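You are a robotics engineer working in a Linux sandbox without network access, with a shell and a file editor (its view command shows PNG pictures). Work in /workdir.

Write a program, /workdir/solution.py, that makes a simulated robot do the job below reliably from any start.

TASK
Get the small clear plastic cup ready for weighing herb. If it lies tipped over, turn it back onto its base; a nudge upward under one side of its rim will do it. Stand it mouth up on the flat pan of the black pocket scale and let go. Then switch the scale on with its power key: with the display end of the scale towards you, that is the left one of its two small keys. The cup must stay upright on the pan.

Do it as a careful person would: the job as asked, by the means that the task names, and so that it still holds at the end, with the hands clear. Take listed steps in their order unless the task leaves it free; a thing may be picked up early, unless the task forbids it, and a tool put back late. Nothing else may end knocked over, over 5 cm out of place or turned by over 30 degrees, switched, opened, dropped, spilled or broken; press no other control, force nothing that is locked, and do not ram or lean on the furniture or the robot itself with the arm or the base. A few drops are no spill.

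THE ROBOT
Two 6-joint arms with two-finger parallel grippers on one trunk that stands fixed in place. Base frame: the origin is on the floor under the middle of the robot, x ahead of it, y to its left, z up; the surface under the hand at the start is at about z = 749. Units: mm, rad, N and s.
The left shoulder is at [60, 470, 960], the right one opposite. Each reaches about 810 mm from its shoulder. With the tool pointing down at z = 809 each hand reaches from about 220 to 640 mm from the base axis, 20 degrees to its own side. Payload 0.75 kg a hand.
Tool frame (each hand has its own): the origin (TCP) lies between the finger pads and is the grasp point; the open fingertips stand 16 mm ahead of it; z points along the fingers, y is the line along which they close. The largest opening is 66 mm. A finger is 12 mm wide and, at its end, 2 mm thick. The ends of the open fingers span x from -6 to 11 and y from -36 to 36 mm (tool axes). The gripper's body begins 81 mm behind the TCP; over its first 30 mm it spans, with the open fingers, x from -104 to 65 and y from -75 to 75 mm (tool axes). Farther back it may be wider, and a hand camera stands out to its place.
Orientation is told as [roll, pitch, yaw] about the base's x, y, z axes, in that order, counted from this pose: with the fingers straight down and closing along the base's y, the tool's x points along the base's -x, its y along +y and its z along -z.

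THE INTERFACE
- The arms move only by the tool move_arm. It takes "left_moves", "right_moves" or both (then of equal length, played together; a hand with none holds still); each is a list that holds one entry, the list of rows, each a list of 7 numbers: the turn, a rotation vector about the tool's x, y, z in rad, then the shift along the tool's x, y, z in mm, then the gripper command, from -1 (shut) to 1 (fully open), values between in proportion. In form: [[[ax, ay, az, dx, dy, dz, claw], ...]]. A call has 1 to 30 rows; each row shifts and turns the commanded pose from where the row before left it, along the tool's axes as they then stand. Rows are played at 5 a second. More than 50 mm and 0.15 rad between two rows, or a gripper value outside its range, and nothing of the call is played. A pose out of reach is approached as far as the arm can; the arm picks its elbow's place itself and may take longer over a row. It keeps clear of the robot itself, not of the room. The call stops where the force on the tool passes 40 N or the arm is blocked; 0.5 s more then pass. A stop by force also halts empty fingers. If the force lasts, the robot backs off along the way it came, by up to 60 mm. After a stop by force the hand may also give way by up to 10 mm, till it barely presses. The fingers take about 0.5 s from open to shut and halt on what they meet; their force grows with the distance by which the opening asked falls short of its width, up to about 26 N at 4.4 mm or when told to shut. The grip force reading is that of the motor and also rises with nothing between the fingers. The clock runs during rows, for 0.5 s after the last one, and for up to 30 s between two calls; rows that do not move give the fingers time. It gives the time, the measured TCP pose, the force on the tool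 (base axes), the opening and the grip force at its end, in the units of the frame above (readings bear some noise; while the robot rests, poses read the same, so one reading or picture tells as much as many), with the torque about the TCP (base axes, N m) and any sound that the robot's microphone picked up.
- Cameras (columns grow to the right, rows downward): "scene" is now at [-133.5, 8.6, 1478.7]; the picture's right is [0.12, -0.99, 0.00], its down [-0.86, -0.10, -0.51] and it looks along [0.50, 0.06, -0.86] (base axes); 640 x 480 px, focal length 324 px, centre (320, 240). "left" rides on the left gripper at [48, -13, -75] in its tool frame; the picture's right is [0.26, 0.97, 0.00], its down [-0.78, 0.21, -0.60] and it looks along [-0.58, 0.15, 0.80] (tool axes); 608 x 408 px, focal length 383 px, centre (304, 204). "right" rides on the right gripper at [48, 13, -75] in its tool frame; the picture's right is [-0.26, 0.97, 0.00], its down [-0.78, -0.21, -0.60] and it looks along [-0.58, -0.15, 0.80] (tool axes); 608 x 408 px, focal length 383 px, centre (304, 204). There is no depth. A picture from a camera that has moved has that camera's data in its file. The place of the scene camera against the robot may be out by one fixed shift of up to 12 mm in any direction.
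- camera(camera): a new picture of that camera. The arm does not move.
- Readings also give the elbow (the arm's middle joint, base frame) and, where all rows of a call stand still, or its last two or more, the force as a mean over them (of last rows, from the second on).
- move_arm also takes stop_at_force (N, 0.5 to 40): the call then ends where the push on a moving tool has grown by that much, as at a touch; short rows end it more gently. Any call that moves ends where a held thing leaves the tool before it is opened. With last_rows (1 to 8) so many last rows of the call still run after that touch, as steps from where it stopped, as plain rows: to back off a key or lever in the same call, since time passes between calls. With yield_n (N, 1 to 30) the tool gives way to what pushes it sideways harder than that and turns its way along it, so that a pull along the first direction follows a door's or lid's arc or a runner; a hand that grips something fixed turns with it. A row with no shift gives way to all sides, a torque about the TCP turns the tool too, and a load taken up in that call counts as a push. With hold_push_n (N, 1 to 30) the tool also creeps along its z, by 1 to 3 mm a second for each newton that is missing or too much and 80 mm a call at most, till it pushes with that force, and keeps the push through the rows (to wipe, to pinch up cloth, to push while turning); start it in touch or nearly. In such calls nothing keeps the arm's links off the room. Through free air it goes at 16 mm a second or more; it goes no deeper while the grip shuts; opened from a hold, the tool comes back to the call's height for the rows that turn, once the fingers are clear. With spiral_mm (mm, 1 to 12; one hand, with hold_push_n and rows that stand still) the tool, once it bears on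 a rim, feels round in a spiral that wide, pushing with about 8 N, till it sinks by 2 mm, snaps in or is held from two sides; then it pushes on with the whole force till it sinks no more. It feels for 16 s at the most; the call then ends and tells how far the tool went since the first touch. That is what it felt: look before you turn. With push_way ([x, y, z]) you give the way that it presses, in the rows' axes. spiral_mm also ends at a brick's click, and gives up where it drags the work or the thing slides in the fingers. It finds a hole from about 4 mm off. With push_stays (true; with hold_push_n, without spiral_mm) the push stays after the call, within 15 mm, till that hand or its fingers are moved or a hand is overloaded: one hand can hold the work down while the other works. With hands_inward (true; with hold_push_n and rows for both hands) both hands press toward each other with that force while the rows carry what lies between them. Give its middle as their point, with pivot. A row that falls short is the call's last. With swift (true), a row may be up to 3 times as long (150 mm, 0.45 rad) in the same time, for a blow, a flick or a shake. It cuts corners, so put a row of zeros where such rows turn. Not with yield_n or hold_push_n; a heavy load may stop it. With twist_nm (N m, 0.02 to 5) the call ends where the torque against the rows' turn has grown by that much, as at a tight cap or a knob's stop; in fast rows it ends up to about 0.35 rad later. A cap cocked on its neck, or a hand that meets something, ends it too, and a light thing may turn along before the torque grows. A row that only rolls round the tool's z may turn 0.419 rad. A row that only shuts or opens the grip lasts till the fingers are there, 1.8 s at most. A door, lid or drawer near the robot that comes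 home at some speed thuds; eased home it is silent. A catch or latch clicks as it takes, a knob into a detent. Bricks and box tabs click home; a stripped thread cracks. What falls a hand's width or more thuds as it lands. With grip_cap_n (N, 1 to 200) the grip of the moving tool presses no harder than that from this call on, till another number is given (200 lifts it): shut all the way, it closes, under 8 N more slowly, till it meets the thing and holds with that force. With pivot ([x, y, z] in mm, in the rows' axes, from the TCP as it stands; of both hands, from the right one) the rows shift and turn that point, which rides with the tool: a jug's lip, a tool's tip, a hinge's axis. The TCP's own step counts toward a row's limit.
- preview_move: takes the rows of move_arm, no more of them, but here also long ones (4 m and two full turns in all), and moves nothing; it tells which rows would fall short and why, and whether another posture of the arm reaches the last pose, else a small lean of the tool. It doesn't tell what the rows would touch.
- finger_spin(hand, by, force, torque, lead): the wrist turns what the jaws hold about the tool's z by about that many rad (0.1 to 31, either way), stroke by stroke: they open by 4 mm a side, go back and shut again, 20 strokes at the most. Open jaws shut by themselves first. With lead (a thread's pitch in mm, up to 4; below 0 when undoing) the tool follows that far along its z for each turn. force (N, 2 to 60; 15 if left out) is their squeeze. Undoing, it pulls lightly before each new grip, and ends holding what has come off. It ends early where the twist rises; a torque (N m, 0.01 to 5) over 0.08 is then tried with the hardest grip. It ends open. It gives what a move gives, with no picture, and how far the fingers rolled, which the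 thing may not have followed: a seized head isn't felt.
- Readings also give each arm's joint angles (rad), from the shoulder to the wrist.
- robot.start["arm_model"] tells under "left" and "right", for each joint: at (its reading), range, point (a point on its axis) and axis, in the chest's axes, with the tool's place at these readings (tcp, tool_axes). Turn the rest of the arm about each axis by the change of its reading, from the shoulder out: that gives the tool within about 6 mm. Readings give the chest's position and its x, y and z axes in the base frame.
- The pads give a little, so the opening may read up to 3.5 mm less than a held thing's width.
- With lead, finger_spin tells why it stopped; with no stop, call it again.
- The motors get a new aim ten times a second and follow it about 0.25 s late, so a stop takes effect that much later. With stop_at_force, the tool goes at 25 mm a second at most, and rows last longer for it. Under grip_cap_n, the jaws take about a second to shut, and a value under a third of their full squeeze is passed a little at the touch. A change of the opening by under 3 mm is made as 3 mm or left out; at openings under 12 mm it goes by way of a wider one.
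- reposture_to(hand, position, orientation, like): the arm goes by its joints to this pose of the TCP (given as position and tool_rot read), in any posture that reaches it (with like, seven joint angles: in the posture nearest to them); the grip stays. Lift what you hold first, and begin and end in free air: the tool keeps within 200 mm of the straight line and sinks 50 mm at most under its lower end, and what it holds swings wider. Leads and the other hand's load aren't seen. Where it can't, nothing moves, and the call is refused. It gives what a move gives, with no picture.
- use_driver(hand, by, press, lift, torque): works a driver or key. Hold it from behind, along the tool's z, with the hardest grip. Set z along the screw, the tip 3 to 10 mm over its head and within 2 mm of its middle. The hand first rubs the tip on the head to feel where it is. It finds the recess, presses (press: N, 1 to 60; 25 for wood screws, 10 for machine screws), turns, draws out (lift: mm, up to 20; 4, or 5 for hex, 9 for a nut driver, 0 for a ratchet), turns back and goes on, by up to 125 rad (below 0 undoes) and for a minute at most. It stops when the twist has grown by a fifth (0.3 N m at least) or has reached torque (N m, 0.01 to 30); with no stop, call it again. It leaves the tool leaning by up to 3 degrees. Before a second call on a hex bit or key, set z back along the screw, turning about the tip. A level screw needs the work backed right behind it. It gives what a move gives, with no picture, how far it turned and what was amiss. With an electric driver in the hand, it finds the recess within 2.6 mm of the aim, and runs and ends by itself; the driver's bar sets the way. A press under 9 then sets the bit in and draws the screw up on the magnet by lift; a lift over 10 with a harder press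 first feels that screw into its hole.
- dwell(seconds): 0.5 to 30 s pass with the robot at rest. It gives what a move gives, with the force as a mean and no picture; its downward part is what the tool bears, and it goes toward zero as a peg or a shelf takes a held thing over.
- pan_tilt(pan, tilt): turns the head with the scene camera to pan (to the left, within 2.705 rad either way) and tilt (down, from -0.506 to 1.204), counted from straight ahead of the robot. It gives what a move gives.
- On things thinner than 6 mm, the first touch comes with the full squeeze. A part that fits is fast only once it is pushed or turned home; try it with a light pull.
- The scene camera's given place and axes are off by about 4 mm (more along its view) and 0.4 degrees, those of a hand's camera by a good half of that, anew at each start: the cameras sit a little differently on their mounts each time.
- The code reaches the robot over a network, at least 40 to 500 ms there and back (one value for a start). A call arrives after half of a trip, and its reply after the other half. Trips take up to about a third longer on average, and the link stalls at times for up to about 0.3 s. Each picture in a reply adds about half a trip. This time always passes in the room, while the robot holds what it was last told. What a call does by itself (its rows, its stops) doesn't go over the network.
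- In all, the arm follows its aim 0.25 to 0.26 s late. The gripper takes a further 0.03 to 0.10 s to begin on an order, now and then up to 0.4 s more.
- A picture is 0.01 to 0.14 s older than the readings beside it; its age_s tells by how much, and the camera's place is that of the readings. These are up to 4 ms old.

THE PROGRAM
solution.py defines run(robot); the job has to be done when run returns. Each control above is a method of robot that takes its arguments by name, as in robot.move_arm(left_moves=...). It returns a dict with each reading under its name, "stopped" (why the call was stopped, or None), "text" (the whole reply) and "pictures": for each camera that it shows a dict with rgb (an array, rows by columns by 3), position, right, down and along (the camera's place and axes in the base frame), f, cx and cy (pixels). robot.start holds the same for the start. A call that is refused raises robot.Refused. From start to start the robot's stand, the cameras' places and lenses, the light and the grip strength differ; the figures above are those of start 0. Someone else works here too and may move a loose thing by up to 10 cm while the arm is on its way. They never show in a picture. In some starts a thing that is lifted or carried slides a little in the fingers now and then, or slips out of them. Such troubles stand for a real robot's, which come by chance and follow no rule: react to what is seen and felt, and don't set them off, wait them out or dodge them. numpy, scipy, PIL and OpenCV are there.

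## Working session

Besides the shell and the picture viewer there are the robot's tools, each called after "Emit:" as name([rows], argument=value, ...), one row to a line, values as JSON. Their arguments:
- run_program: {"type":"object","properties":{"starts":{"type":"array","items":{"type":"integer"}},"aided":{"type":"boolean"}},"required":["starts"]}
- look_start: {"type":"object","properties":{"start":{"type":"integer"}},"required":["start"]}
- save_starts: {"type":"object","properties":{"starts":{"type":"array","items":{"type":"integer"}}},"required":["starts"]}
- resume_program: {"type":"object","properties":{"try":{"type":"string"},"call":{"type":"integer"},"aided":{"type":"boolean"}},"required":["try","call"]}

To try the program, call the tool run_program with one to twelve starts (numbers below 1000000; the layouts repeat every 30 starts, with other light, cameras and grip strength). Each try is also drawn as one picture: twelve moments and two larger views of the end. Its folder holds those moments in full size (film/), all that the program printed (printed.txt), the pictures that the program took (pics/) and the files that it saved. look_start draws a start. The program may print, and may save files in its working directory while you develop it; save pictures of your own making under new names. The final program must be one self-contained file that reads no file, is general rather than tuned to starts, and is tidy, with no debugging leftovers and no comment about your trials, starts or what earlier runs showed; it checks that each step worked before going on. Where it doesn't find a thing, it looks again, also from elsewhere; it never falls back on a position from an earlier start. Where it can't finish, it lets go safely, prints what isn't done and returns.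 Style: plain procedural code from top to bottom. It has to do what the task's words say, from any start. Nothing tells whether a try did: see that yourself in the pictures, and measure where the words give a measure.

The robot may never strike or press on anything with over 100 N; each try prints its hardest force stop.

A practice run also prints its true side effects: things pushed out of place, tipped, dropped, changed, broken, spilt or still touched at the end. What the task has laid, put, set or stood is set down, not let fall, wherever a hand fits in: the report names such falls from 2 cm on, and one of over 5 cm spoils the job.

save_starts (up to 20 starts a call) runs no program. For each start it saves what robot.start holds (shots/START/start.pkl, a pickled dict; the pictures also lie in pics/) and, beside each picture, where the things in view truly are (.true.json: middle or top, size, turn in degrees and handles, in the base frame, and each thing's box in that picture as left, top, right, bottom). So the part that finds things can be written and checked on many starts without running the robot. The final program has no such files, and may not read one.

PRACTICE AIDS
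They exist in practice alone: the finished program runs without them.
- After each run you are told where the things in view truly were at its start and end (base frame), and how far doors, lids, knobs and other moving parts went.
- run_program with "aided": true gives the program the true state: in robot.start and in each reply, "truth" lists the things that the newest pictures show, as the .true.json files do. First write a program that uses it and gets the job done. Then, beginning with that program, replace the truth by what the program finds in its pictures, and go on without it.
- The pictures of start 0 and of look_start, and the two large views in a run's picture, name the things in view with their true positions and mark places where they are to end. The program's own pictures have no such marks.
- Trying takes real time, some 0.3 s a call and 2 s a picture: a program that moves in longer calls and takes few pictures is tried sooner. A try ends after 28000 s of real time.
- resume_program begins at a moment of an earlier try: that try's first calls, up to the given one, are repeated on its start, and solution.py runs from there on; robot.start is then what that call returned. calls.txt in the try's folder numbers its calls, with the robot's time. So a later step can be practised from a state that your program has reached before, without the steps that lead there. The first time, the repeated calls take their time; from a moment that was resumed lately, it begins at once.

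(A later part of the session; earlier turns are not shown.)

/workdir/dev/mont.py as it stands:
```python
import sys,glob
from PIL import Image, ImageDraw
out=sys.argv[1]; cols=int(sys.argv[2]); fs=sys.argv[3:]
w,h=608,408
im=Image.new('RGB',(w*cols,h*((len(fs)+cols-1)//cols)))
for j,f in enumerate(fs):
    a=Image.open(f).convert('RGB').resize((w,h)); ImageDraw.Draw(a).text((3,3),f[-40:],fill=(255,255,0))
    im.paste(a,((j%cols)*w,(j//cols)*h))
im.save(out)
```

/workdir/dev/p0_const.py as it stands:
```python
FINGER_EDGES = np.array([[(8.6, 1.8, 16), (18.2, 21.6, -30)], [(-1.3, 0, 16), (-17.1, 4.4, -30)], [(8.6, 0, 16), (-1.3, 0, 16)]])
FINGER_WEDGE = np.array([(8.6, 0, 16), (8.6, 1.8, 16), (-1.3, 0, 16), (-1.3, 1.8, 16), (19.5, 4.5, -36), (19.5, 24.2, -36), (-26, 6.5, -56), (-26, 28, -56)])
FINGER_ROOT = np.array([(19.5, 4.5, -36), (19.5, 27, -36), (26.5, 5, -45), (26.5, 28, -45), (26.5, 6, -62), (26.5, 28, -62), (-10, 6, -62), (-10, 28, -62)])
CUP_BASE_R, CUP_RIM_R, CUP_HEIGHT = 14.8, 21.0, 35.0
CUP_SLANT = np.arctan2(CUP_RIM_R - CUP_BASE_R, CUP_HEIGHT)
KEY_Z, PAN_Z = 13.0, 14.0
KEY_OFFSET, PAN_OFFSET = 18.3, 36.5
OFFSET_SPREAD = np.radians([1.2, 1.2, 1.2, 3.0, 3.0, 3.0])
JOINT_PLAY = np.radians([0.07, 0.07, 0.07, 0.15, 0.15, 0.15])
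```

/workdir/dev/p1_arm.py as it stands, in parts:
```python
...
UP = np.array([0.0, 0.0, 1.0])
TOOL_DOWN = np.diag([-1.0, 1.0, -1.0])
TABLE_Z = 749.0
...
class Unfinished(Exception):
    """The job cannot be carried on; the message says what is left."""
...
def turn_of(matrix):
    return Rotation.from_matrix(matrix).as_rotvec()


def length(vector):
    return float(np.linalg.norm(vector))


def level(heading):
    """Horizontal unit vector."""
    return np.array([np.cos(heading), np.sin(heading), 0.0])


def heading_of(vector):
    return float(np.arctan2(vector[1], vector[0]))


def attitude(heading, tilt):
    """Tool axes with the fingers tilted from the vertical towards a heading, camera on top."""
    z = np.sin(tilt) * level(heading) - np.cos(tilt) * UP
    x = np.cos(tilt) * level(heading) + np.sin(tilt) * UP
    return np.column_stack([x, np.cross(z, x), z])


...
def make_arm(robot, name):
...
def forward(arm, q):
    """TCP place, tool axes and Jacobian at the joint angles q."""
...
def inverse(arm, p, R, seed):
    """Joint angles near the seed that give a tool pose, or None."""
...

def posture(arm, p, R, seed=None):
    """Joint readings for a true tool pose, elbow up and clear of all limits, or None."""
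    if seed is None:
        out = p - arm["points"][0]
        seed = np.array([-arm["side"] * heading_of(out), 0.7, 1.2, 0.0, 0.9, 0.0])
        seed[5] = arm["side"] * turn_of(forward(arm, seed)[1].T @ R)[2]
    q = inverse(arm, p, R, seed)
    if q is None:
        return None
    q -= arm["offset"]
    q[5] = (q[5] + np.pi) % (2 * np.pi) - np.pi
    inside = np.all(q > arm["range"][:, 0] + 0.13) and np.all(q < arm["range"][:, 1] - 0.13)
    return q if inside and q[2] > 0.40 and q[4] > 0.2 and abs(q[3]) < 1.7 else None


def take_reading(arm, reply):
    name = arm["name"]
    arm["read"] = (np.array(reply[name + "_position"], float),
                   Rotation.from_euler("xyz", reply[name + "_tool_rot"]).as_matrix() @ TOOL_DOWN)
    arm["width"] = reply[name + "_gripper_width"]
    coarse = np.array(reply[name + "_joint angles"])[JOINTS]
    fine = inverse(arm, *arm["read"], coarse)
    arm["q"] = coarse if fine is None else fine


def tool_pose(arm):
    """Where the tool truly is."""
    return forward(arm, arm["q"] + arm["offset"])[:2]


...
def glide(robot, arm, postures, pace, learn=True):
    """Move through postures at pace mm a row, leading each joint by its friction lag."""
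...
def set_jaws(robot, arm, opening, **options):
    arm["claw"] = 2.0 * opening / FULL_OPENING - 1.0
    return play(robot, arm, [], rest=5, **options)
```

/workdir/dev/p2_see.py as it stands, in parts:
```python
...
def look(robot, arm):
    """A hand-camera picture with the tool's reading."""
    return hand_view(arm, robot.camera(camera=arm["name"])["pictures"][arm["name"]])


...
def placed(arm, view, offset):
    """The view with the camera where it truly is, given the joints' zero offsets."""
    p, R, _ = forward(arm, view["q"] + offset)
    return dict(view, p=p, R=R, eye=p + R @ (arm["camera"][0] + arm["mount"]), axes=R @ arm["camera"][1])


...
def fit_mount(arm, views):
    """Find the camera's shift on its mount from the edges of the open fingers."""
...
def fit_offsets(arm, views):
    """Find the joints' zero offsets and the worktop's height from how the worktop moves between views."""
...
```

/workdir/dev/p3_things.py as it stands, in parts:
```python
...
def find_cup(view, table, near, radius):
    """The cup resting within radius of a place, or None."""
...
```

```bash
cd /workdir; cat dev/p3_things.py; cat dev/load.py; cat dev/base.py; cat solution.py | tail -60
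```

```text
# ---------------------------------------------------------------- the cup

def worktop_level(view):
    return float(np.percentile(view["grey"][view["free"] > 0], 30))


def cup_rings(cup):
    """Points round the cup's base and round its rim."""
    axis = cup["axis"]
    across = np.cross(axis, [1.0, 0.0, 0.0] if abs(axis[0]) < 0.7 else [0.0, 1.0, 0.0])
    across /= length(across)
    angles = np.linspace(0.0, 2 * np.pi, 40, endpoint=False)
    ring = np.outer(np.cos(angles), across) + np.outer(np.sin(angles), np.cross(axis, across))
    half = axis * CUP_HEIGHT / 2
    return np.vstack([cup["centre"] - half + CUP_BASE_R * ring, cup["centre"] + half + CUP_RIM_R * ring])


def cup_outline(view, cup):
    """Evenly spread points of the cup's silhouette, with their outward normals in the picture."""
    rings = cup_rings(cup)
    pixels = project(view, rings)
    order = cv2.convexHull(pixels.astype(np.float32), returnPoints=False)[:, 0]
    order = np.r_[order, order[0]]
    run = np.r_[0.0, np.cumsum(np.linalg.norm(np.diff(pixels[order], axis=0), axis=1))]
    marks = np.linspace(0.0, run[-1], 72, endpoint=False)
    points = np.column_stack([np.interp(marks, run, rings[order, k]) for k in range(3)])
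    shown = project(view, points)
    along = np.roll(shown, -1, axis=0) - np.roll(shown, 1, axis=0)
    normals = along[:, ::-1] * [1.0, -1.0] / (np.linalg.norm(along, axis=1, keepdims=True) + 1e-9)
    return points, normals * np.sign(np.sum(normals * (shown - shown.mean(axis=0))))


def bright_edges(view, pixels, normals, reach):
    """How far along each normal the picture falls from bright to dark, and whether it does."""
    steps = np.linspace(-reach, reach, 41)
    lines = pixels[:, None] + steps[:, None] * normals[:, None]
    profile, free = sample(view["smooth"], lines), sample(view["free"], lines) > 0.99
    fall = np.maximum(profile[:, :-1] - profile[:, 1:], 0.0) * (free[:, :-1] & free[:, 1:])
    darker = np.minimum.accumulate(np.where(free, profile, 255.0)[:, ::-1], axis=1)[:, ::-1]
    fall *= darker[:, 1:] < view["dark"]
    peak = fall.argmax(axis=1)[:, None]
    near = np.abs(np.arange(40) - peak) * (reach / 20.0) <= max(2.0, reach / 20.0)
    weight = np.maximum(fall - 0.3 * fall.max(axis=1, keepdims=True), 0.0) * near
    offset = (weight * (steps[:-1] + reach / 40.0)).sum(axis=1) / (weight.sum(axis=1) + 1e-9)
    return offset, (fall * near).sum(axis=1) > 0.25 * view["dark"]


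def fit_cup(view, cup, sway, reaches):
    """Move a guessed cup until its silhouette lies on the picture's edges, and rate the match."""
    guess = cup
    spin = np.zeros(3)
    for reach in reaches:
        points, normals = cup_outline(view, cup)
        pixels = project(view, points)
        size = view["f"] / length(cup["centre"] - view["eye"])
        offset, found = bright_edges(view, pixels, normals, max(reach * size, 2.5))
        if found.sum() < 12:
            return dict(cup, match=0.0, shown=0.0)
        arms = points - cup["centre"]
        moves = [np.eye(3)[k] + 0 * arms for k in range(3)] + [np.cross(np.eye(3)[k], arms) / 20.0 for k in range(3)]
        slopes = np.column_stack([((project(view, points + 0.1 * move) - pixels) * normals).sum(axis=1) * 10
                                  for move in moves]) / size
        stiffness = np.array([1e-3, 1e-3, 0.02, *(0.05 / np.array(sway))])
        pull = np.r_[guess["centre"] - cup["centre"], -20.0 * spin]
        step = np.zeros(6)
        for _ in range(4):
            miss = offset / size - slopes @ step
            weight = found / (1.0 + (miss / (0.25 * reach)) ** 2)
            step = np.linalg.solve(slopes.T @ (weight[:, None] * slopes) + np.diag(stiffness ** 2),
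                                   slopes.T @ (weight * offset / size) + stiffness ** 2 * pull)
        spin += step[3:] / 20.0
        cup = dict(cup, centre=cup["centre"] + step[:3], axis=turn(step[3:] / 20.0) @ cup["axis"])
    shown = sample(view["free"], pixels) > 0.99
    snug = found & (np.abs(offset - size * slopes @ step) < max(0.5 * size, 0.8))
    inner = project(view, cup["centre"] + np.multiply.outer([0.3, 0.6, 0.85], points - cup["centre"]))
    filled = sample(view["smooth"], inner)[sample(view["free"], inner) > 0.99] > 0.9 * view["dark"]
    match = (snug & shown).sum() / max(shown.sum(), 24) * (filled.mean() if filled.size else 0.0)
    return dict(cup, match=float(match), shown=float(shown.mean()))


def resting_cups(spot, table):
    """The ways in which a cup can rest at a spot."""
    centre = np.array([spot[0], spot[1], table + CUP_HEIGHT / 2])
    cups = [{"centre": centre, "axis": UP, "rests": "upright"}, {"centre": centre, "axis": -UP, "rests": "inverted"}]
    for heading in np.arange(8) * np.pi / 4:
        axis = np.cos(CUP_SLANT) * level(heading) + np.sin(CUP_SLANT) * UP
        cups.append({"centre": centre, "axis": axis, "rests": "lying"})
    return cups


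def pale_spots(view, table):
    """Middles of the pale patches that are about as wide as the cup."""
    pale = (view["smooth"] > view["dark"]) & (np.ptp(view["rgb"], axis=2) < 0.3 * view["grey"]) & (view["free"] > 0)
    depth = blurred(cv2.distanceTransform(pale.astype(np.uint8), cv2.DIST_L2, 5), 1.0)
    spots = []
    for row, col in zip(*np.nonzero((depth >= cv2.dilate(depth, np.ones((9, 9), np.uint8))) & (depth > 2.0))):
        spot = on_level(view, [col, row], table + CUP_HEIGHT / 2)
        radius = depth[row, col] * ((spot - view["eye"]) @ view["axes"][:, 2]) / view["f"]
        if 9.0 < radius < 32.0 and all(length(spot - other) > 14.0 for other in spots):
            spots.append(spot)
    return spots


def find_cup(view, table, near, radius):
    """The cup resting within radius of a place, or None."""
    fits = []
    for spot in sorted(pale_spots(view, table), key=lambda spot: length(spot - near))[:5]:
        if length((spot - near)[:2]) < radius:
            for guess in resting_cups(spot, table):
                sway = (0.02, 0.02, 3.0 if guess["rests"] == "lying" else 0.02)
                cup = fit_cup(view, guess, sway, (12, 9, 6, 4, 3, 2, 1.5))
                rise = cup["centre"][2] - guess["centre"][2]
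                cup["rating"] = cup["match"] - (max(abs(rise - PAN_Z / 2) - PAN_Z / 2, 0.0) / 30.0) ** 2
                fits.append(cup)
    best = max(fits, key=lambda cup: cup["rating"], default=None)
    return best if best and best["rating"] > 0.6 and best["shown"] > 0.4 else None


# ---------------------------------------------------------------- the scale

def scale_points(scale, along, across, rise=0.0):
    """Points given from the display's middle: towards the pan, and towards the power key."""
    along, across = np.broadcast_arrays(along, across)
    ahead = level(scale["heading"])
    return scale["display"] + rise * UP + along[..., None] * ahead + across[..., None] * np.cross(UP, ahead)


def displays(view, table):
    """Bright oblongs of the display's size on a dark ground, as rough scale poses."""
    found = []
    for share in (0.25, 0.6):
        bright = view["smooth"] > view["dark"] + share * (np.percentile(view["smooth"], 99.95) - view["dark"])
        for contour in cv2.findContours(bright.astype(np.uint8), cv2.RETR_LIST, cv2.CHAIN_APPROX_NONE)[0]:
            if len(contour) < 20:
                continue
            ground = on_level(view, contour[:, 0], table + KEY_Z)[:, :2].astype(np.float32)
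            middle, (a, b), angle = cv2.minAreaRect(ground)
            heading = np.radians(angle + (90.0 if a > b else 0.0))
            if 21 < max(a, b) < 36 and 9 < min(a, b) < 19.5 and cv2.contourArea(ground) > 0.8 * a * b:
                found.append({"display": np.array([*middle, table + KEY_Z]), "heading": heading})
    return found


def key_label(view, scale, across):
    """Pixel, strength and elongation of the white print on a key, sought round its place."""
    along_grid, across_grid = np.meshgrid(np.arange(-6, 6.1, 0.25), np.arange(-8, 8.1, 0.25), indexing="ij")
    pixels = project(view, scale_points(scale, along_grid, across + across_grid))
    patch = blurred(sample(view["grey"], pixels), 1.0)
    ink = cv2.morphologyEx(patch, cv2.MORPH_TOPHAT, np.ones((25, 1), np.uint8))
    inside = (np.abs(along_grid) < 2.6) & (np.abs(across_grid) < 4.0)
    body = blurred(ink, 4.0)
    row, col = np.unravel_index(np.argmax(body * inside), ink.shape)
    spot = np.array([along_grid[row, col], across_grid[row, col]])
    for _ in range(4):
        window = (np.abs(along_grid - spot[0]) < 2.2) & (np.abs(across_grid - spot[1]) < 2.7)
        weight = np.maximum(ink - 0.3 * ink[window].max(), 0.0) * window + 1e-9
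        spot = np.array([np.average(along_grid, weights=weight), np.average(across_grid, weights=weight)])
    spread = np.average((across_grid - spot[1]) ** 2 - (along_grid - spot[0]) ** 2, weights=weight)
    clear = sample(view["free"], pixels)[window].min() > 0.99
    strength = body[row, col] / np.median(patch[window]) if clear else 0.0
    return project(view, scale_points(scale, spot[0], across + spot[1])), strength, spread


def find_scale(view, table):
    """The scale's pose from its display and the two key labels ('ON' is the wide one), or None."""
    for scale in displays(view, table):
        for _ in range(2):
            labels = [key_label(view, scale, side * KEY_OFFSET) for side in (1, -1)]
            (power, _, wide), (tare, _, narrow) = sorted(labels, key=lambda label: -label[2])
            ends = on_level(view, [power, tare], scale["display"][2])
            ends = view["eye"] + (ends - view["eye"]) * 2 * KEY_OFFSET / max(length(ends[0] - ends[1]), 1.0)
            rough, scale = scale, {"display": ends.mean(axis=0), "heading": heading_of(ends[0] - ends[1]) - np.pi / 2}
        scale["dbg"] = (np.round([l[1] for l in labels], 2), round(wide, 2), round(narrow, 2))
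        if min(label[1] for label in labels) > 0.06 and wide - narrow > 0.3 and abs(scale["display"][2] - table - KEY_Z) < 20:
            return scale
    return None

import pickle,sys,time,types,glob
exec(''.join(open(f'/workdir/dev/{f}.py').read() for f in ('p1_arm','p0_const','p2_see','p3_things')))
np.set_printoptions(suppress=True,precision=1,linewidth=200)
import pickle
import numpy as np
from scipy.spatial.transform import Rotation as Rot
DOWN = np.diag([-1.0, 1.0, -1.0])
LOG = []
CMD = {}
def rpy(r):
    return Rot.from_euler('xyz', r).as_matrix() @ DOWN
def pose(rep, hand):
    return np.array(rep[hand + '_position'], float), rpy(rep[hand + '_tool_rot'])
def log(tag, rep):
    LOG.append((tag, rep, {k: (v[0].copy(), v[1].copy(), v[2]) for k, v in CMD.items()}))
    return rep
def save():
    pickle.dump(LOG, open('log.pkl', 'wb'))
def init(robot):
    for h in ('left', 'right'):
        p, R = pose(robot.start, h)
        CMD[h] = [p, R, 1.0]
    log('start', robot.start)
def rows_to(hand, p, R, claw, step=30.0, turn=0.12, n=None):
    p0, R0, c0 = CMD[hand]
    rv = Rot.from_matrix(R0.T @ R).as_rotvec()
    n = n or max(1, int(np.ceil(max(np.linalg.norm(p - p0) / step, np.linalg.norm(rv) / turn))))
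    rows = []
    Rk = R0
    for k in range(n):
        rows.append([*(rv / n), *(Rk.T @ (p - p0) / n), claw])
        Rk = Rk @ Rot.from_rotvec(rv / n).as_matrix()
    CMD[hand] = [np.array(p, float), R, claw]
    return [[float(x) for x in r] for r in rows]
def go(robot, hand, p, R, claw=None, tag='', step=30.0, turn=0.12, still=0, **kw):
    claw = CMD[hand][2] if claw is None else claw
    p = np.array(p, float)
    rows = rows_to(hand, p, R, claw, step, turn) + [[0, 0, 0, 0, 0, 0, claw]] * still
    for i in range(0, len(rows), 30):
        rep = robot.move_arm(**{hand + '_moves': [rows[i:i + 30]]}, **kw)
    q, Q = pose(rep, hand)
    0 and print(tag, 't', rep['time_s'], 'cmd', p.round(1), 'err', (q - p).round(1), 'rot err', np.degrees(Rot.from_matrix(Q @ R.T).as_rotvec()).round(1), 'F', rep[hand + '_ft_force'], 'w', rep[hand + '_gripper_width'], 'stopped', rep['stopped'], list(rep.get('pictures', {})))
    return log(tag, rep)
def snap(robot, cam, tag=''):
    return log('pic_' + cam + '_' + tag, robot.camera(camera=cam))
def attitude(psi, th):
    psi, th = np.radians([psi, th])
    z = np.array([np.sin(th) * np.cos(psi), np.sin(th) * np.sin(psi), -np.cos(th)])
    x = np.array([np.cos(th) * np.cos(psi), np.cos(th) * np.sin(psi), np.sin(th)])
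    return np.column_stack([x, np.cross(z, x), z])
def truth(rep, name):
    for t in rep['truth']:
        if t['name'] == name:
            return t
CMD = {}
def rpy(r):
    return Rot.from_euler('xyz', r).as_matrix() @ DOWN
def pose(rep, hand):
    return np.array(rep[hand + '_position'], float), rpy(rep[hand + '_tool_rot'])
def log(tag, rep):
    LOG.append((tag, rep, {k: (v[0].copy(), v[1].copy(), v[2]) for k, v in CMD.items()}))
    return rep
def save():
    pickle.dump(LOG, open('log.pkl', 'wb'))
def init(robot):
    for h in ('left', 'right'):
        p, R = pose(robot.start, h)
        CMD[h] = [p, R, 1.0]
    log('start', robot.start)
def rows_to(hand, p, R, claw, step=30.0, turn=0.12, n=None):
    p0, R0, c0 = CMD[hand]
    rv = Rot.from_matrix(R0.T @ R).as_rotvec()
    n = n or max(1, int(np.ceil(max(np.linalg.norm(p - p0) / step, np.linalg.norm(rv) / turn))))
    rows = []
    Rk = R0
    for k in range(n):
        rows.append([*(rv / n), *(Rk.T @ (p - p0) / n), claw])
        Rk = Rk @ Rot.from_rotvec(rv / n).as_matrix()
    CMD[hand] = [np.array(p, float), R, claw]
    return [[float(x) for x in r] for r in rows]
def go(robot, hand, p, R, claw=None, tag='', step=30.0, turn=0.12, still=0, **kw):
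    claw = CMD[hand][2] if claw is None else claw
    p = np.array(p, float)
    rows = rows_to(hand, p, R, claw, step, turn) + [[0, 0, 0, 0, 0, 0, claw]] * still
    for i in range(0, len(rows), 30):
        rep = robot.move_arm(**{hand + '_moves': [rows[i:i + 30]]}, **kw)
    q, Q = pose(rep, hand)
    0 and print(tag, 't', rep['time_s'], 'cmd', p.round(1), 'err', (q - p).round(1), 'rot err', np.degrees(Rot.from_matrix(Q @ R.T).as_rotvec()).round(1), 'F', rep[hand + '_ft_force'], 'w', rep[hand + '_gripper_width'], 'stopped', rep['stopped'], list(rep.get('pictures', {})))
    return log(tag, rep)
def snap(robot, cam, tag=''):
    return log('pic_' + cam + '_' + tag, robot.camera(camera=cam))
def attitude(psi, th):
    psi, th = np.radians([psi, th])
    z = np.array([np.sin(th) * np.cos(psi), np.sin(th) * np.sin(psi), -np.cos(th)])
    x = np.array([np.cos(th) * np.cos(psi), np.cos(th) * np.sin(psi), np.sin(th)])
    return np.column_stack([x, np.cross(z, x), z])
def truth(rep, name):
    for t in rep['truth']:
        if t['name'] == name:
            return t
def run(robot):
    init(robot)
    flip = np.diag([-1., -1, 1])
    go(robot, 'left', [400, 200, 1080], attitude(0, 75) @ flip, tag='l')
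    go(robot, 'right', [400, -200, 1080], attitude(0, 75) @ flip, tag='r')
    for c in (1, 0.3, -0.4, -1):
        for h in ('right', 'left'):
            go(robot, h, CMD[h][0], CMD[h][1], claw=c, tag='c', still=4); snap(robot, h)
    go(robot, 'left', [330, 60, 1100], attitude(-30, 60) @ flip, claw=1, tag='l')
    for k, a in enumerate([(0, 0), (-90, 0)]):
        go(robot, 'right', [450, -70, 1090], attitude(*a) @ flip if k == 0 else attitude(90, 0), claw=-1, tag='r', still=2); snap(robot, 'left')
    go(robot, 'right', [450, -70, 1090], attitude(140, 0), claw=-1, tag='r', still=2); snap(robot, 'left')
    go(robot, 'right', [450, -70, 1090], attitude(230, 0), claw=-1, tag='r', still=2); snap(robot, 'left')
    save()
```

View /workdir/start0/pics/000_scene.png

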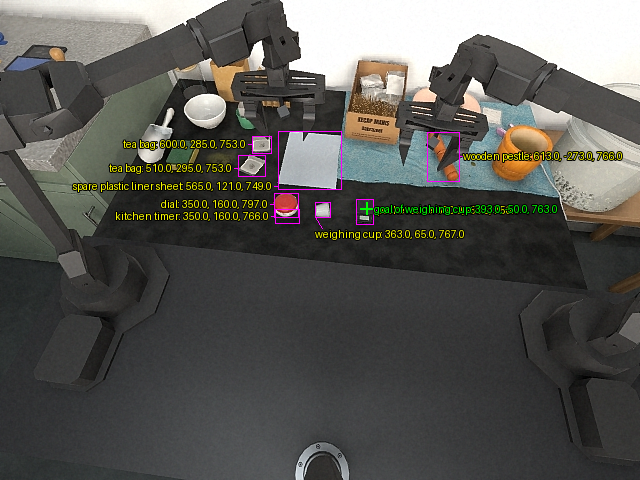

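```bash
cd /workdir; ls runs/004_start0 runs/004_start0/pics shots/0 shots/0/pics; python3 -c "
import pickle,json
s=pickle.load(open('shots/0/start.pkl','rb'))
print(s.keys())
print(json.dumps(s['arm_model']['right']))
print(json.dumps(s['arm_model']['left']))
"; cat shots/0/pics/*scene*.true.json | head -c 3000
```

```text
runs/004_start0:
ba.pkl
calls.txt
film
film.png
log.pkl
pics
printed.txt
solution.py

runs/004_start0/pics:
000_left.json
000_left.png
000_right.json
000_right.png
000_scene.json
000_scene.png
004_right.json
004_right.png
006_right.json
006_right.png
008_right.json
008_right.png
011_right.json
011_right.png
013_right.json
013_right.png
015_right.json
015_right.png
018_right.json
018_right.png
019_scene.json
019_scene.png
074_right.json
074_right.png
076_right.json
076_right.png
079_right.json
079_right.png
081_right.json
081_right.png
083_right.json
083_right.png

shots/0:
pics
start.pkl

shots/0/pics:
000_left.json
000_left.png
000_left.true.json
000_right.json
000_right.png
000_right.true.json
000_scene.json
000_scene.png
000_scene.true.json
dict_keys(['stopped', 'text', 'time_s', 'left_position', 'left_tool_rot', 'left_ft_force', 'left_ft_torque', 'left_gripper_width', 'left_grip_force', 'left_joint angles', 'left_elbow', 'right_position', 'right_tool_rot', 'right_ft_force', 'right_ft_torque', 'right_gripper_width', 'right_grip_force', 'right_joint angles', 'right_elbow', 'chest position', 'chest axes', 'head pan, tilt', 'pictures', 'arm_model'])
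{"at": [0.8964, 0.24382, 0.0, 1.37567, 0.0, 1.53537, 0.89431], "range": [[-3.05433, 3.05433], [-1.81514, 1.22173], [0.0, 0.0], [0.03491, 3.10669], [-3.05433, 3.05433], [-1.8326, 2.19911], [-3.05433, 3.05433]], "point": [[60.0, -470.0, -48.1], [60.0, -470.0, 0.0], [60.0, -470.0, 0.0], [141.3, -368.3, 276.8], [266.0, -212.3, 267.1], [328.4, -134.2, 262.2], [327.5, -135.3, 157.5]], "axis": [[0.0, 0.0, 1.0], [-0.7811, 0.6244, 0.0], [0.0, 0.0, 0.0], [-0.7811, 0.6244, 0.0], [0.6236, 0.7802, -0.0485], [-0.7811, 0.6244, 0.0], [-0.0081, -0.0103, -0.9999]], "slides": [false, false, false, false, false, false, false], "tcp": [326.8, -136.3, 62.5], "tool_axes": [[-1.0, -0.0013, 0.0074], [-0.0014, 0.9999, -0.0102], [-0.0074, -0.0103, -0.9999]]}
{"at": [0.89466, 0.24382, 0.0, 1.24093, -0.00052, 1.66906, 0.89361], "range": [[-3.05433, 3.05433], [-1.81514, 1.22173], [0.0, 0.0], [0.03491, 3.10669], [-3.05433, 3.05433], [-1.8326, 2.19911], [-3.05433, 3.05433]], "point": [[60.0, 470.0, -48.0], [60.0, 470.0, 0.0], [60.0, 470.0, 0.0], [141.5, 368.4, 276.7], [266.2, 213.0, 293.9], [328.6, 135.3, 302.5], [327.8, 136.4, 197.8]], "axis": [[0.0, 0.0, -1.0], [0.78, 0.6258, 0.0], [0.0, 0.0, 0.0], [0.78, 0.6258, 0.0], [-0.6235, 0.7771, -0.086], [0.7799, 0.6259, 0.0006], [0.0072, -0.0099, 0.9999]], "slides": [false, false, false, false, false, false, false], "tcp": [327.2, 137.3, 102.8], "tool_axes": [[-1.0, 0.0001, 0.0064], [0.0002, 1.0, 0.0099], [-0.0064, 0.0099, -0.9999]]}
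{"time_s": 0.0, "things": [{"name": "weighing cup", "centre": [363.0, 65.0, 767.0], "size": [42.0, 41.0, 35.0], "yaw": -158.0, "tilt": 80, "foot_top_z": [736.0, 799.0], "box": [315, 202, 330, 217]}, {"name": "scale pan", "top": [393.0, -50.0, 763.0], "size": [43.0, 47.0], "yaw": -90.0}, {"name": "scale power key", "centre": [356.0, -32.0, 761.0], "handles": [[356.0, -32.0, 762.0]], "moves": "slides", "axis": [0.0, 0.0, -1.0], "now": -0.0, "shut_open": [0.0, 1.0]}, {"name": "dial", "centre": [350.0, 160.0, 797.0], "moves": "turns", "axis": [0.0, 0.0, -1.0], "pivot": [350.0, 160.0, 789.0], "now": -0.0, "shut_open": [0.0, 355.0], "box": [274, 193, 298, 217]}, {"name": "scale tare key", "centre": [356.0, -68.0, 761.0], "handles": [[356.0, -68.0, 762.0]], "moves": "slides", "axis": [0.0, 0.0, -1.0], "now": -0.0, "shut_open": [0.0, 1.0]}, {"name": "pocket scale", "centre": [380.0, -50.0, 756.0], "size": [44.0, 73.0, 14.0], "yaw": -90.0, "tilt": 0, "foot_top_z": [749.0, 763.0], "box": [356, 199, 373, 224]}, {"name": "kitchen timer", "centre": [350.0, 160.0, 766.0], "size": [62.0, 62.0, 34.0], "yaw": -90.0, "tilt": 0, "foot_top_z": [749.0, 784.0], "box": [275, 209, 299, 223]}, {"name": "spare plastic liner sheet", "centre": [565.0, 121.0, 749.0], "corners": [[675.0, 37.0, 750.0], [675.0, 206.0, 749.0], [455.0, 206.0, 749.0], [455.0, 36.0, 749.0]], "top_z": 750.0, "own_corners": [[455.0, 206.0, 749.0], [455.0, 36.0, 749.0], [675.0, 37.0, 750.0], [675.0, 206.0, 749.0]], "lies_open": 1.0, "box": [278, 131, 341, 189]}, {"name": "tea bag", "centre": [510.0, 295.0, 753.0], "corners": [[551.0, 309.0, 757.0], [487.0, 333.0, 757.0], [469.0, 281.0, 757.0], [532.0, 257.0, 757.0]], "top_z": 757.0, "box": [238, 155, 265, 176]}, {"name": "wooden pestle", "centre": [613.0, -273.0, 766.0], "size":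 [194.0, 35.0, 35.0], "yaw": 16.0, "tilt": 9, "foot_top_z": [746.0, 787.0], "box": [427, 132, 459, 181]}, {"name": "tea bag", "centre": [600.0, 285.0, 753.0], "corners": [[639.0, 265.0, 757.0], [627.0, 319.0, 757.0], [561.0, 305.0, 757.0], [572.0, 251.0, 757.0]], "top_z": 757.0, "box": [252, 136, 271, 153]}]}
```

```bash
cd /workdir; python3 - <<'E'
import re
s=open('dev/p1_arm.py').read()
a=s.index('def posture'); b=s.index('def take_reading')
s=s[:a]+'''def posture(arm, p, R):
    """Joint readings for a true tool pose, elbow up and clear of all limits, or None."""
    wrist = p - length(arm["tcp"] - arm["points"][4]) * R[:, 2]
    seed = np.array([-arm["side"] * heading_of(wrist - arm["points"][1]), 0.8, 1.1, 0.0, 0.0, 0.0])
    _, straight, jacobian = forward(arm, seed)
    senses = np.sign(np.sum(jacobian[3:, 3:] * straight[:, [2, 1, 2]], axis=0))
    first, bend, last = Rotation.from_matrix(straight.T @ R).as_euler("ZYZ")
    seed[3:] = senses * ([first, bend, last] if senses[1] > 0 else [first + np.pi, -bend, last + np.pi])
    q = inverse(arm, p, R, seed)
    if q is None:
        return None
    q = (q - arm["offset"] + np.pi) % (2 * np.pi) - np.pi
    inside = np.all(q > arm["range"][:, 0] + 0.13) and np.all(q < arm["range"][:, 1] - 0.13)
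    return q if inside and q[2] > 0.45 and q[4] > 0.2 and abs(q[3]) < 1.7 else None


'''+s[b:]
open('dev/p1_arm.py','w').write(s)
E
cat > /tmp/t1.py <<'E'
exec(open('/workdir/dev/load.py').read())
st=pickle.load(open('/workdir/shots/0/start.pkl','rb'))
robot=types.SimpleNamespace(start=st)
np.set_printoptions(precision=2)
for name in ('right','left'):
    arm=make_arm(robot,name)
    print(name)
    for p in [(363,95,780),(463,95,780),(463,40,780),(463,95,900),(393,-50,795),(493,-50,795),(393,-100,795),(563,95,780),(463,195,780)]:
        for tilt in (15,25,35):
            ok=[h for h in range(-180,180,10) if posture(arm,np.array(p,float),attitude(np.radians(h),np.radians(tilt))) is not None]
            rs=[];
            for h in ok:
                if rs and h==rs[-1][1]+10: rs[-1][1]=h
                else: rs.append([h,h])
            print(p,tilt,rs,end=' | ')
        print()
arm=make_arm(robot,'right')
for h in (0,20,40,50,60,70,80,90,100,110):
    print(h,posture(arm,np.array([463,40,780.]),attitude(np.radians(h),np.radians(35))),posture(arm,np.array([393,-50,795.]),attitude(np.radians(h),np.radians(35))))
E
time python3 /tmp/t1.py
```

```text
right
(363, 95, 780) 15 [] | (363, 95, 780) 25 [[20, 50], [70, 100]] | (363, 95, 780) 35 [[20, 50], [70, 110]] | 
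(463, 95, 780) 15 [] | (463, 95, 780) 25 [] | (463, 95, 780) 35 [] | 
(463, 40, 780) 15 [] | (463, 40, 780) 25 [[20, 40], [60, 80]] | (463, 40, 780) 35 [[10, 40], [60, 90]] | 
(463, 95, 900) 15 [] | (463, 95, 900) 25 [] | (463, 95, 900) 35 [[30, 40], [70, 70]] | 
(393, -50, 795) 15 [[-180, 40], [70, 170]] | (393, -50, 795) 25 [[-70, 40], [60, 170]] | (393, -50, 795) 35 [[-50, 40], [70, 150]] | 
(493, -50, 795) 15 [[-20, 30], [60, 110]] | (493, -50, 795) 25 [[-20, 30], [60, 110]] | (493, -50, 795) 35 [[-20, 110]] | 
(393, -100, 795) 15 [[-180, 30], [60, 170]] | (393, -100, 795) 25 [[-180, 40], [60, 170]] | (393, -100, 795) 35 [[-180, -180], [-80, 30], [70, 170]] | 
(563, 95, 780) 15 [] | (563, 95, 780) 25 [] | (563, 95, 780) 35 [] | 
(463, 195, 780) 15 [] | (463, 195, 780) 25 [] | (463, 195, 780) 35 [] | 
left
(363, 95, 780) 15 [[-180, -60], [-40, 170]] | (363, 95, 780) 25 [[-180, -60], [-40, 170]] | (363, 95, 780) 35 [[-180, -70], [-30, 80], [170, 170]] | 
(463, 95, 780) 15 [[-170, -60], [-30, 80]] | (463, 95, 780) 25 [[-150, -50], [-30, 60]] | (463, 95, 780) 35 [[-130, -60], [-30, 50]] | 
(463, 40, 780) 15 [[-120, -60], [-30, 30]] | (463, 40, 780) 25 [[-120, -60], [-40, 30]] | (463, 40, 780) 35 [[-120, -60], [-40, 30]] | 
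(463, 95, 900) 15 [[-170, -60], [-30, 80]] | (463, 95, 900) 25 [[-150, -60], [-30, 60]] | (463, 95, 900) 35 [[-140, -50], [-30, 60]] | 
(393, -50, 795) 15 [[-110, -70], [-40, -10]] | (393, -50, 795) 25 [[-120, -70], [-40, 0]] | (393, -50, 795) 35 [[-120, -70], [-50, 0]] | 
(493, -50, 795) 15 [] | (493, -50, 795) 25 [] | (493, -50, 795) 35 [[-80, -60], [-40, -20]] | 
(393, -100, 795) 15 [] | (393, -100, 795) 25 [[-80, -70], [-50, -40]] | (393, -100, 795) 35 [[-100, -70], [-50, -20]] | 
(563, 95, 780) 15 [[-60, -50], [-20, -10]] | (563, 95, 780) 25 [[-90, -50], [-20, 10]] | (563, 95, 780) 35 [[-90, -50], [-30, 20]] | 
(463, 195, 780) 15 [[-180, -50], [-20, 170]] | (463, 195, 780) 25 [[-180, -40], [-20, 170]] | (463, 195, 780) 35 [[-170, -50], [-10, 100]] | 
0 None [ 1.09  0.71  1.55 -0.83  0.76 -1.47]
20 [ 1.01  1.    1.02 -0.57  0.71 -2.12] [ 1.04  0.63  1.7  -0.91  0.48 -1.7 ]
40 [ 0.95  0.93  1.15 -0.31  0.48 -2.66] [ 0.95  0.59  1.79 -0.73  0.22 -2.22]
50 None None
60 [0.87 0.93 1.16 0.23 0.46 2.79] None
70 [0.84 0.95 1.12 0.43 0.54 2.44] [0.82 0.6  1.77 0.86 0.3  1.96]
80 [0.8  0.98 1.05 0.55 0.66 2.18] [0.78 0.63 1.72 0.91 0.44 1.75]
90 [0.78 1.04 0.94 0.6  0.81 2.  ] [0.74 0.66 1.66 0.89 0.58 1.61]
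100 None [0.72 0.7  1.57 0.85 0.72 1.5 ]
110 None [0.7  0.74 1.48 0.79 0.86 1.4 ]
real	0m8.297s
user	0m8.304s
sys	0m0.087s
```

```bash
cd /workdir; python3 - <<'E'
s=open('dev/p1_arm.py').read()
s=s.replace('''    inside = np.all(q > arm["range"][:, 0] + 0.13) and np.all(q < arm["range"][:, 1] - 0.13)
''','''    inside = np.all(q > arm["range"][:, 0] + 0.06) and np.all(q < arm["range"][:, 1] - 0.06)
''')
open('dev/p1_arm.py','w').write(s)
s=open('dev/p0_const.py').read()
s=s.replace('18.3, 36.5','18.0, 36.5')
s+='''TILT = np.radians(35.0)
SAFE_Z = TABLE_Z + 120.0
WORK_MIDDLE = np.array([400.0, 0.0, TABLE_Z])
UPPER_TIP = np.array([8.6, 0.0, 16.0])
'''
open('dev/p0_const.py','w').write(s)
E
cat > dev/p4_job.py <<'E'

# ---------------------------------------------------------------- getting about

def reaches(arm, places, R):
    """Whether the tool can pass through these places in one attitude, without a wrist flip."""
    postures = []
    for p in places:
        postures.append(posture(arm, p, R))
        if postures[-1] is None or np.abs(postures[-1] - postures[0]).max() > 1.6:
            return False
    return True


def raised(p):
    return np.array([p[0], p[1], max(p[2], SAFE_Z)])


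def travel(robot, arm, p, R, within=6.0):
    """Go to a pose by way of the safe height."""
    here, axes = tool_pose(arm)
    if length((p - here)[:2]) > 40.0 or length(turn_of(axes.T @ R)) > 0.2:
        stops = [posture(arm, raised(here), axes), posture(arm, raised(p), R)]
        if not glide(robot, arm, [q for q in stops if q is not None], 40.0):
            return False
    return go(robot, arm, p, R, within=within)


def hover(robot, arm, spot, height):
    """A picture from above a spot, or None where the arm cannot get near enough."""
    for back in (20.0, 60.0):
        for heading in -arm["side"] * np.radians([80, 70, 90, 100, 60, 115, 130]):
            p = np.array([spot[0], spot[1], TABLE_Z + height]) - back * level(heading)
            R = attitude(heading, TILT)
            if reaches(arm, [p, raised(p)], R) and travel(robot, arm, p, R, 15.0):
                return look(robot, arm)
    return None


def park(robot, arm):
    travel(robot, arm, np.array([300.0, 310.0 * arm["side"], 1020.0]), TOOL_DOWN, 30.0)


def calibrate(robot, arm):
    views = []
    for x, y, height, heading, tilt in ((-20, 10, 170, 85, 35), (20, -45, 130, 100, 25), (-60, -40, 120, 75, 30),
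                                        (10, 40, 125, 78, 37)):
        p = WORK_MIDDLE + [x, -arm["side"] * y, height]
        travel(robot, arm, p, attitude(-arm["side"] * np.radians(heading), np.radians(tilt)), 30.0)
        views.append(look(robot, arm))
    fit_mount(arm, views)
    if not fit_offsets(arm, views):
        raise Unfinished("the arm could not be calibrated")
    return [placed(arm, view, arm["offset"]) for view in views]


def nudge_path(cup, R):
    """Tool places: over the cup, before its mouth, under its rim, and up and over its base's edge."""
    mouth = level(heading_of(cup["axis"]))
    top = cup["centre"] + cup["axis"] * CUP_HEIGHT / 2 + CUP_RIM_R * np.cross(cup["axis"], np.cross(UP, mouth))
    steps = ((14, 30), (9, -16), (-6, -16), (-24, -7), (-42, 2), (-42, 45))
    return [top + out * mouth + up * UP - R @ UPPER_TIP for out, up in steps]
E
cat > dev/x1.py <<'E'

import pickle
np.set_printoptions(suppress=True, precision=1, linewidth=200)
TRUTH = {}
def tr(name):
    return TRUTH.get(name)
def spy(robot):
    cam = robot.camera
    def camera(**kw):
        r = cam(**kw)
        for t in r.get('truth', []): TRUTH[t['name']] = t
        return r
    robot.camera = camera
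_go = go
def go(robot, arm, p, R, pace=30.0, within=4.0):
    goal = posture(arm, p, R)
    if goal is None:
        print('unreachable', p); return False
    errs = []
    for _ in range(5):
        if not glide(robot, arm, [goal], pace):
            print('stopped', arm['said'][:300]); return False
        errs.append(tool_pose(arm)[0] - p)
        if length(errs[-1]) < within:
            break
    print('go', p, *errs)
    return length(tool_pose(arm)[0] - p) < within + 4.0
def show(c):
    t = tr('weighing cup')
    print('cup', c and (c['rests'], c['centre'], np.degrees(heading_of(c['axis'])).round(), round(c['match'], 2)), 'true', t['centre'], t['tilt'])
def run(robot):
    spy(robot)
    right, left = make_arm(robot, 'right'), make_arm(robot, 'left')
    park(robot, left)
    arm = right
    views = calibrate(robot, arm)
    print(np.degrees(arm['offset']), arm['table'], arm['mount'])
    cups = [find_cup(v, arm['table'], WORK_MIDDLE, 300) for v in views]
    cup = max([c for c in cups if c], key=lambda c: c['rating']); show(cup)
    set_jaws(robot, arm, 0)
    for k in range(2):
        for off in (0, -10, -20, -30, 10):
            R = attitude(heading_of(-cup['axis']) + np.radians(off), TILT)
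            path = nudge_path(cup, R)
            if reaches(arm, path, R): break
        travel(robot, arm, path[0], R)
        cup = find_cup(look(robot, arm), arm['table'], cup['centre'], 130); show(cup)
    path = nudge_path(cup, R)
    go(robot, arm, path[1], R, 15.0, 2.0)
    look(robot, arm)
    for p in path[2:5]:
        glide(robot, arm, [posture(arm, p, R)], 6.0, False); print(tool_pose(arm)[0] - p)
        look(robot, arm); show(None)
    go(robot, arm, path[5], R)
    set_jaws(robot, arm, 60)
    cup = find_cup(look(robot, arm), arm['table'], cup['centre'], 130); show(cup)
E
cat > dev/build.sh <<'E'
#!/bin/bash
cd /workdir/dev; cat p1_arm.py p0_const.py p2_see.py p3_things.py p4_job.py $@ > ../solution.py; python3 -m py_compile ../solution.py
E
chmod +x dev/build.sh; dev/build.sh x1.py; sed -i "s/'p3_things')/'p3_things','p4_job')/" dev/load.py
```

```text
(no output)
```

Emit:
run_program(starts=[0,1], aided=true)

```text
start 0: the program ran to its end; ended at 45 s after 34 calls; force stops 0; side effects: none; picture: runs/006_start0/film.png
truly, at the start (base frame, mm): weighing cup middle [363.0, 65.0, 767.0], turned -158.0 degrees; scale pan top [393.0, -50.0, 763.0], turned -90.0 degrees; scale power key middle [356.0, -32.0, 761.0], slid to -0.0 (shut 0.0, open 1.0); dial middle [350.0, 160.0, 797.0], turned to -0.0 degrees (shut 0.0, open 355.0); scale tare key middle [356.0, -68.0, 761.0], slid to -0.0 (shut 0.0, open 1.0); pocket scale middle [380.0, -50.0, 756.0], turned -90.0 degrees; kitchen timer middle [350.0, 160.0, 766.0], turned -90.0 degrees; spare plastic liner sheet middle [565.0, 121.0, 749.0], its own corners [[455.0, 206.0, 749.0], [455.0, 36.0, 749.0], [675.0, 37.0, 750.0], [675.0, 206.0, 749.0]], 100% lying open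; tea bag middle [510.0, 295.0, 753.0]; wooden pestle middle [613.0, -273.0, 766.0], turned 16.0 degrees; tea bag middle [600.0, 285.0, 753.0]
truly, at the end (base frame, mm): weighing cup middle [358.0, 101.0, 766.0], turned -118.0 degrees; scale pan top [393.0, -50.0, 763.0], turned -90.0 degrees; dial middle [350.0, 160.0, 797.0], turned to -0.0 degrees (shut 0.0, open 355.0); kitchen timer middle [350.0, 160.0, 766.0], turned -90.0 degrees; pocket scale middle [380.0, -50.0, 756.0], turned -90.0 degrees; spare plastic liner sheet middle [565.0, 121.0, 749.0], its own corners [[455.0, 206.0, 749.0], [455.0, 36.0, 749.0], [675.0, 37.0, 750.0], [675.0, 206.0, 749.0]], 100% lying open; tea bag middle [510.0, 295.0, 753.0]; tea bag middle [600.0, 285.0, 753.0]; sealed sachet middle [722.0, 10.0, 797.0], turned -94.0 degrees; sealed sachet middle [721.0, 2.0, 797.0], turned -94.0 degrees; sealed sachet middle [723.0, 14.0, 797.0], turned -94.0 degrees; sealed sachet middle [721.0, -2.0, 797.0], turned -94.0 degrees; sealed sachet middle [720.0, -7.0, 797.0], turned -94.0 degrees; sealed sachet middle [720.0, -11.0, 797.0], turned -94.0 degrees; sealed sachet middle [721.0, -15.0, 796.0], turned -94.0 degrees; sealed sachet middle [721.0, -20.0, 796.0], turned -94.0 degrees
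truly, parts that move: scale power key slides from 0 (shut) to 1 (open) mm: -0 at the start, -0 to -0 on the way, -0 at the end; dial turns from 0 (shut) to 355 (open) degrees: -0 at the start, -0 to -0 on the way, -0 at the end; scale tare key slides from 0 (shut) to 1 (open) mm: -0 at the start, -0 to -0 on the way, -0 at the end
go [ 300.  310. 1020.] [-1.3 -0.5  0. ]
go [380.  10. 919.] [ 0.7 -1.1 -1.8]
go [420. -45. 879.] [ 1.1 -0.7 -0.2]
go [340. -40. 869.] [-0.7 -0.4 -2.2]
go [410.  40. 874.] [ 0.8 -0.1  0.3]
[ 0.  -0.3  0.1  4.3 -1.7  0.6] 749.2041647593693 [-0.5 -0.8  2.1]
cup ('lying', array([355.5,  76.1, 767.7]), np.float64(-81.0), 1.0) true [363.0, 65.0, 767.0] 80
go [362.5  32.9 829.6] [ 0.8  1.6 -0.5]
cup ('lying', array([354.8,  76.1, 768.3]), np.float64(-80.0), 1.0) true [363.0, 65.0, 767.0] 80
go [362.1  32.9 830.2] [-0.6 -1.1 -5.1]
cup ('lying', array([354.7,  76.3, 768.3]), np.float64(-80.0), 1.0) true [363.0, 65.0, 767.0] 80
go [361.2  38.1 784.2] [0.9 1.9 4. ] [0.7 1.5 1.9] [-0.5 -0.7 -1. ]
[-1.9 -1.1 -1.4]
cup None true [362.0, 66.0, 767.0] 79
[-2.3 -0.4 -1.8]
cup None true [361.0, 76.0, 771.0] 56
[-1.6 -0.4 -3.2]
cup None true [358.0, 101.0, 766.0] 0
go [352.7  88.3 845.2] [-1.9 -0.  -3.5] [-0.3  0.8 -0.8]
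cup ('upright', array([349.7, 112.1, 767.9]), np.float64(60.0), 1.0) true [358.0, 101.0, 766.0] 0

start 1: the program ran to its end; ended at 37 s after 33 calls; force stops 0; side effects: none; picture: runs/006_start1/film.png
truly, at the start (base frame, mm): weighing cup middle [463.0, 64.0, 767.0], turned -158.0 degrees; scale pan top [492.0, -50.0, 763.0], turned -90.0 degrees; dial middle [450.0, 160.0, 797.0], turned to -0.0 degrees (shut 0.0, open 355.0); kitchen timer middle [450.0, 160.0, 766.0], turned -90.0 degrees; scale tare key middle [456.0, -68.0, 761.0], slid to -0.0 (shut 0.0, open 1.0); pocket scale middle [480.0, -50.0, 756.0], turned -90.0 degrees; tea bag middle [610.0, 295.0, 753.0]
truly, at the end (base frame, mm): weighing cup middle [458.0, 103.0, 766.0], turned -117.0 degrees; scale pan top [492.0, -50.0, 763.0], turned -90.0 degrees; dial middle [450.0, 160.0, 797.0], turned to -0.0 degrees (shut 0.0, open 355.0); kitchen timer middle [450.0, 160.0, 766.0], turned -90.0 degrees; pocket scale middle [480.0, -50.0, 756.0], turned -90.0 degrees; scale tare key middle [456.0, -68.0, 761.0], slid to -0.0 (shut 0.0, open 1.0); spare plastic liner sheet middle [665.0, 121.0, 749.0], its own corners [[555.0, 206.0, 749.0], [555.0, 36.0, 749.0], [775.0, 36.0, 750.0], [775.0, 206.0, 749.0]], 100% lying open; tea bag middle [610.0, 295.0, 753.0]; tea bag middle [700.0, 285.0, 753.0]; sealed sachet middle [822.0, 9.0, 797.0], turned -94.0 degrees; sealed sachet middle [821.0, 1.0, 797.0], turned -94.0 degrees; sealed sachet middle [823.0, 13.0, 797.0], turned -94.0 degrees; sealed sachet middle [821.0, -3.0, 797.0], turned -94.0 degrees; sealed sachet middle [820.0, -7.0, 797.0], turned -94.0 degrees; sealed sachet middle [820.0, -11.0, 797.0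], turned -94.0 degrees; sealed sachet middle [821.0, -15.0, 796.0], turned -94.0 degrees
truly, parts that move: dial turns from 0 (shut) to 355 (open) degrees: -0 at the start, -0 to -0 on the way, -0 at the end; scale tare key slides from 0 (shut) to 1 (open) mm: -0 at the start, -0 to -0 on the way, -0 at the end; scale power key slides from 0 (shut) to 1 (open) mm: -0 at the start, -0 to -0 on the way, -0 at the end
go [ 300.  310. 1020.] [-0.4 -1.  -1.3]
go [380.  10. 919.] [ 0.1 -0.5 -1.7]
go [420. -45. 879.] [ 0.9 -1.2 -0.5]
go [340. -40. 869.] [-0.7  0.5  1. ]
go [410.  40. 874.] [-0.4  0.3 -0.2]
[ 0.   0.1 -0.2 -2.2  0.7 -1.1] 750.4601357966411 [4.  0.8 0.8]
cup ('lying', array([467.9,  59.7, 767.4]), np.float64(-82.0), 0.98) true [463.0, 64.0, 767.0] 80
go [471.   16.1 829.3] [-1.1  0.4 -5.4]
cup ('lying', array([467.5,  59.3, 768.3]), np.float64(-83.0), 0.98) true [463.0, 64.0, 767.0] 80
go [470.2  15.7 830.1] [-2.6  0.2 -6.9] [-0.8  0.6 -1.1]
cup ('lying', array([467.3,  59.4, 768.3]), np.float64(-83.0), 1.0) true [463.0, 64.0, 767.0] 80
go [469.4  20.7 784.2] [2.4 2.3 4.3] [-0.5  0.2 -1.3]
[1.3 0.8 2.3]
cup None true [462.0, 70.0, 767.0] 80
[0.9 0.5 2.3]
cup None true [460.0, 78.0, 771.0] 56
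[1.2 0.6 2.3]
cup None true [458.0, 103.0, 766.0] 0
go [463.   71.3 845.2] [ 0.3 -0.1  1.3]
cup ('upright', array([463. ,  98.1, 768.2]), np.float64(50.0), 0.97) true [458.0, 103.0, 766.0] 0
```

View /workdir/runs/006_start0/film.png

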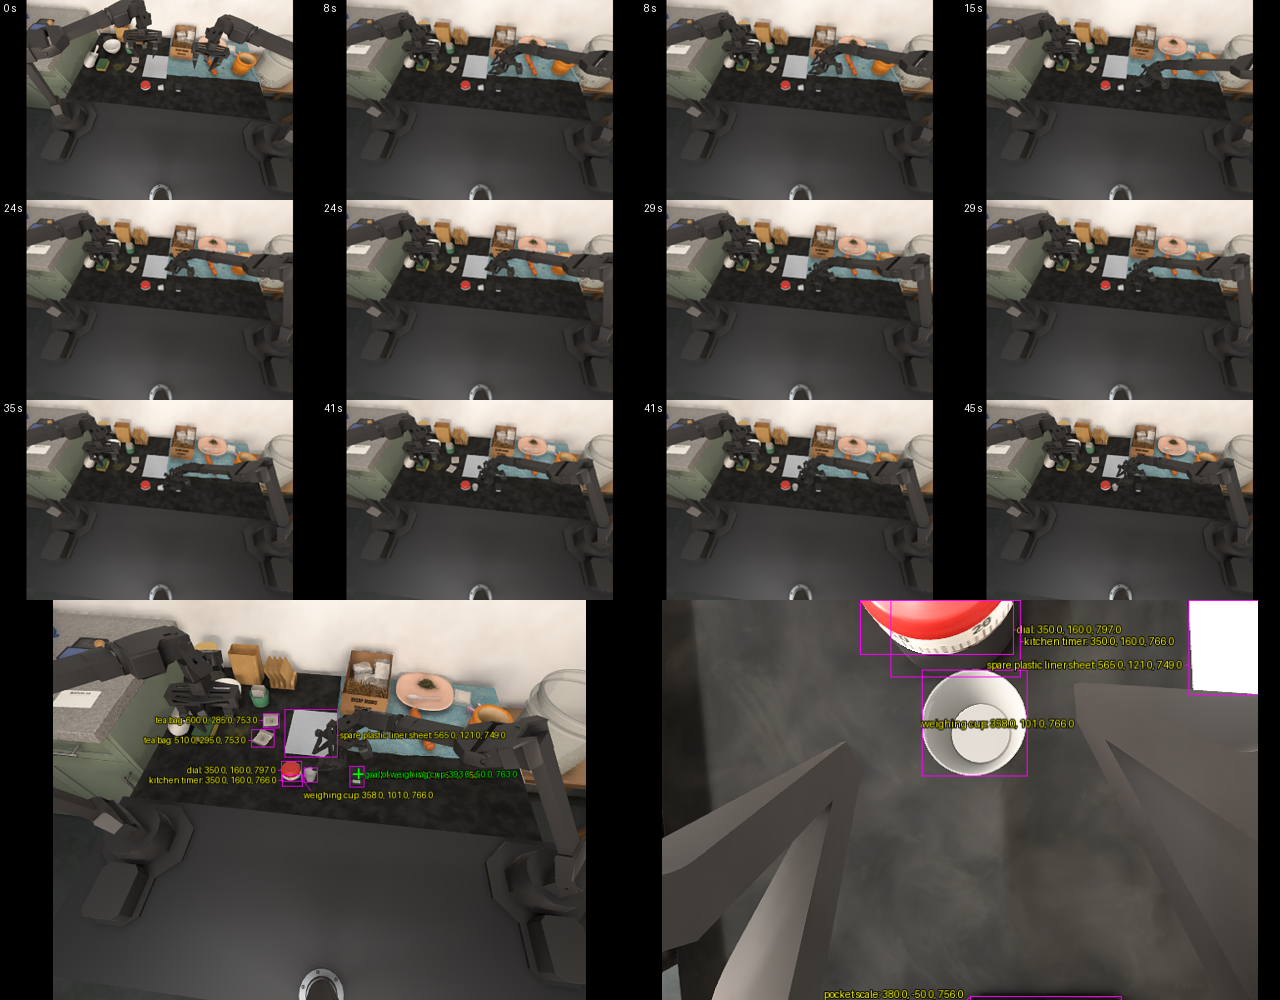

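```bash
cd /workdir; ls runs/006_start0/pics/*.png | tr '\n' ' '; python3 dev/mont.py /tmp/m.png 3 $(ls runs/006_start0/pics/0*_right.png | tail -6)
```

```text
runs/006_start0/pics/000_left.png runs/006_start0/pics/000_right.png runs/006_start0/pics/000_scene.png runs/006_start0/pics/006_right.png runs/006_start0/pics/009_right.png runs/006_start0/pics/013_right.png runs/006_start0/pics/016_right.png runs/006_start0/pics/021_right.png runs/006_start0/pics/023_right.png runs/006_start0/pics/028_right.png runs/006_start0/pics/031_right.png runs/006_start0/pics/033_right.png runs/006_start0/pics/035_right.png runs/006_start0/pics/040_right.png 
```

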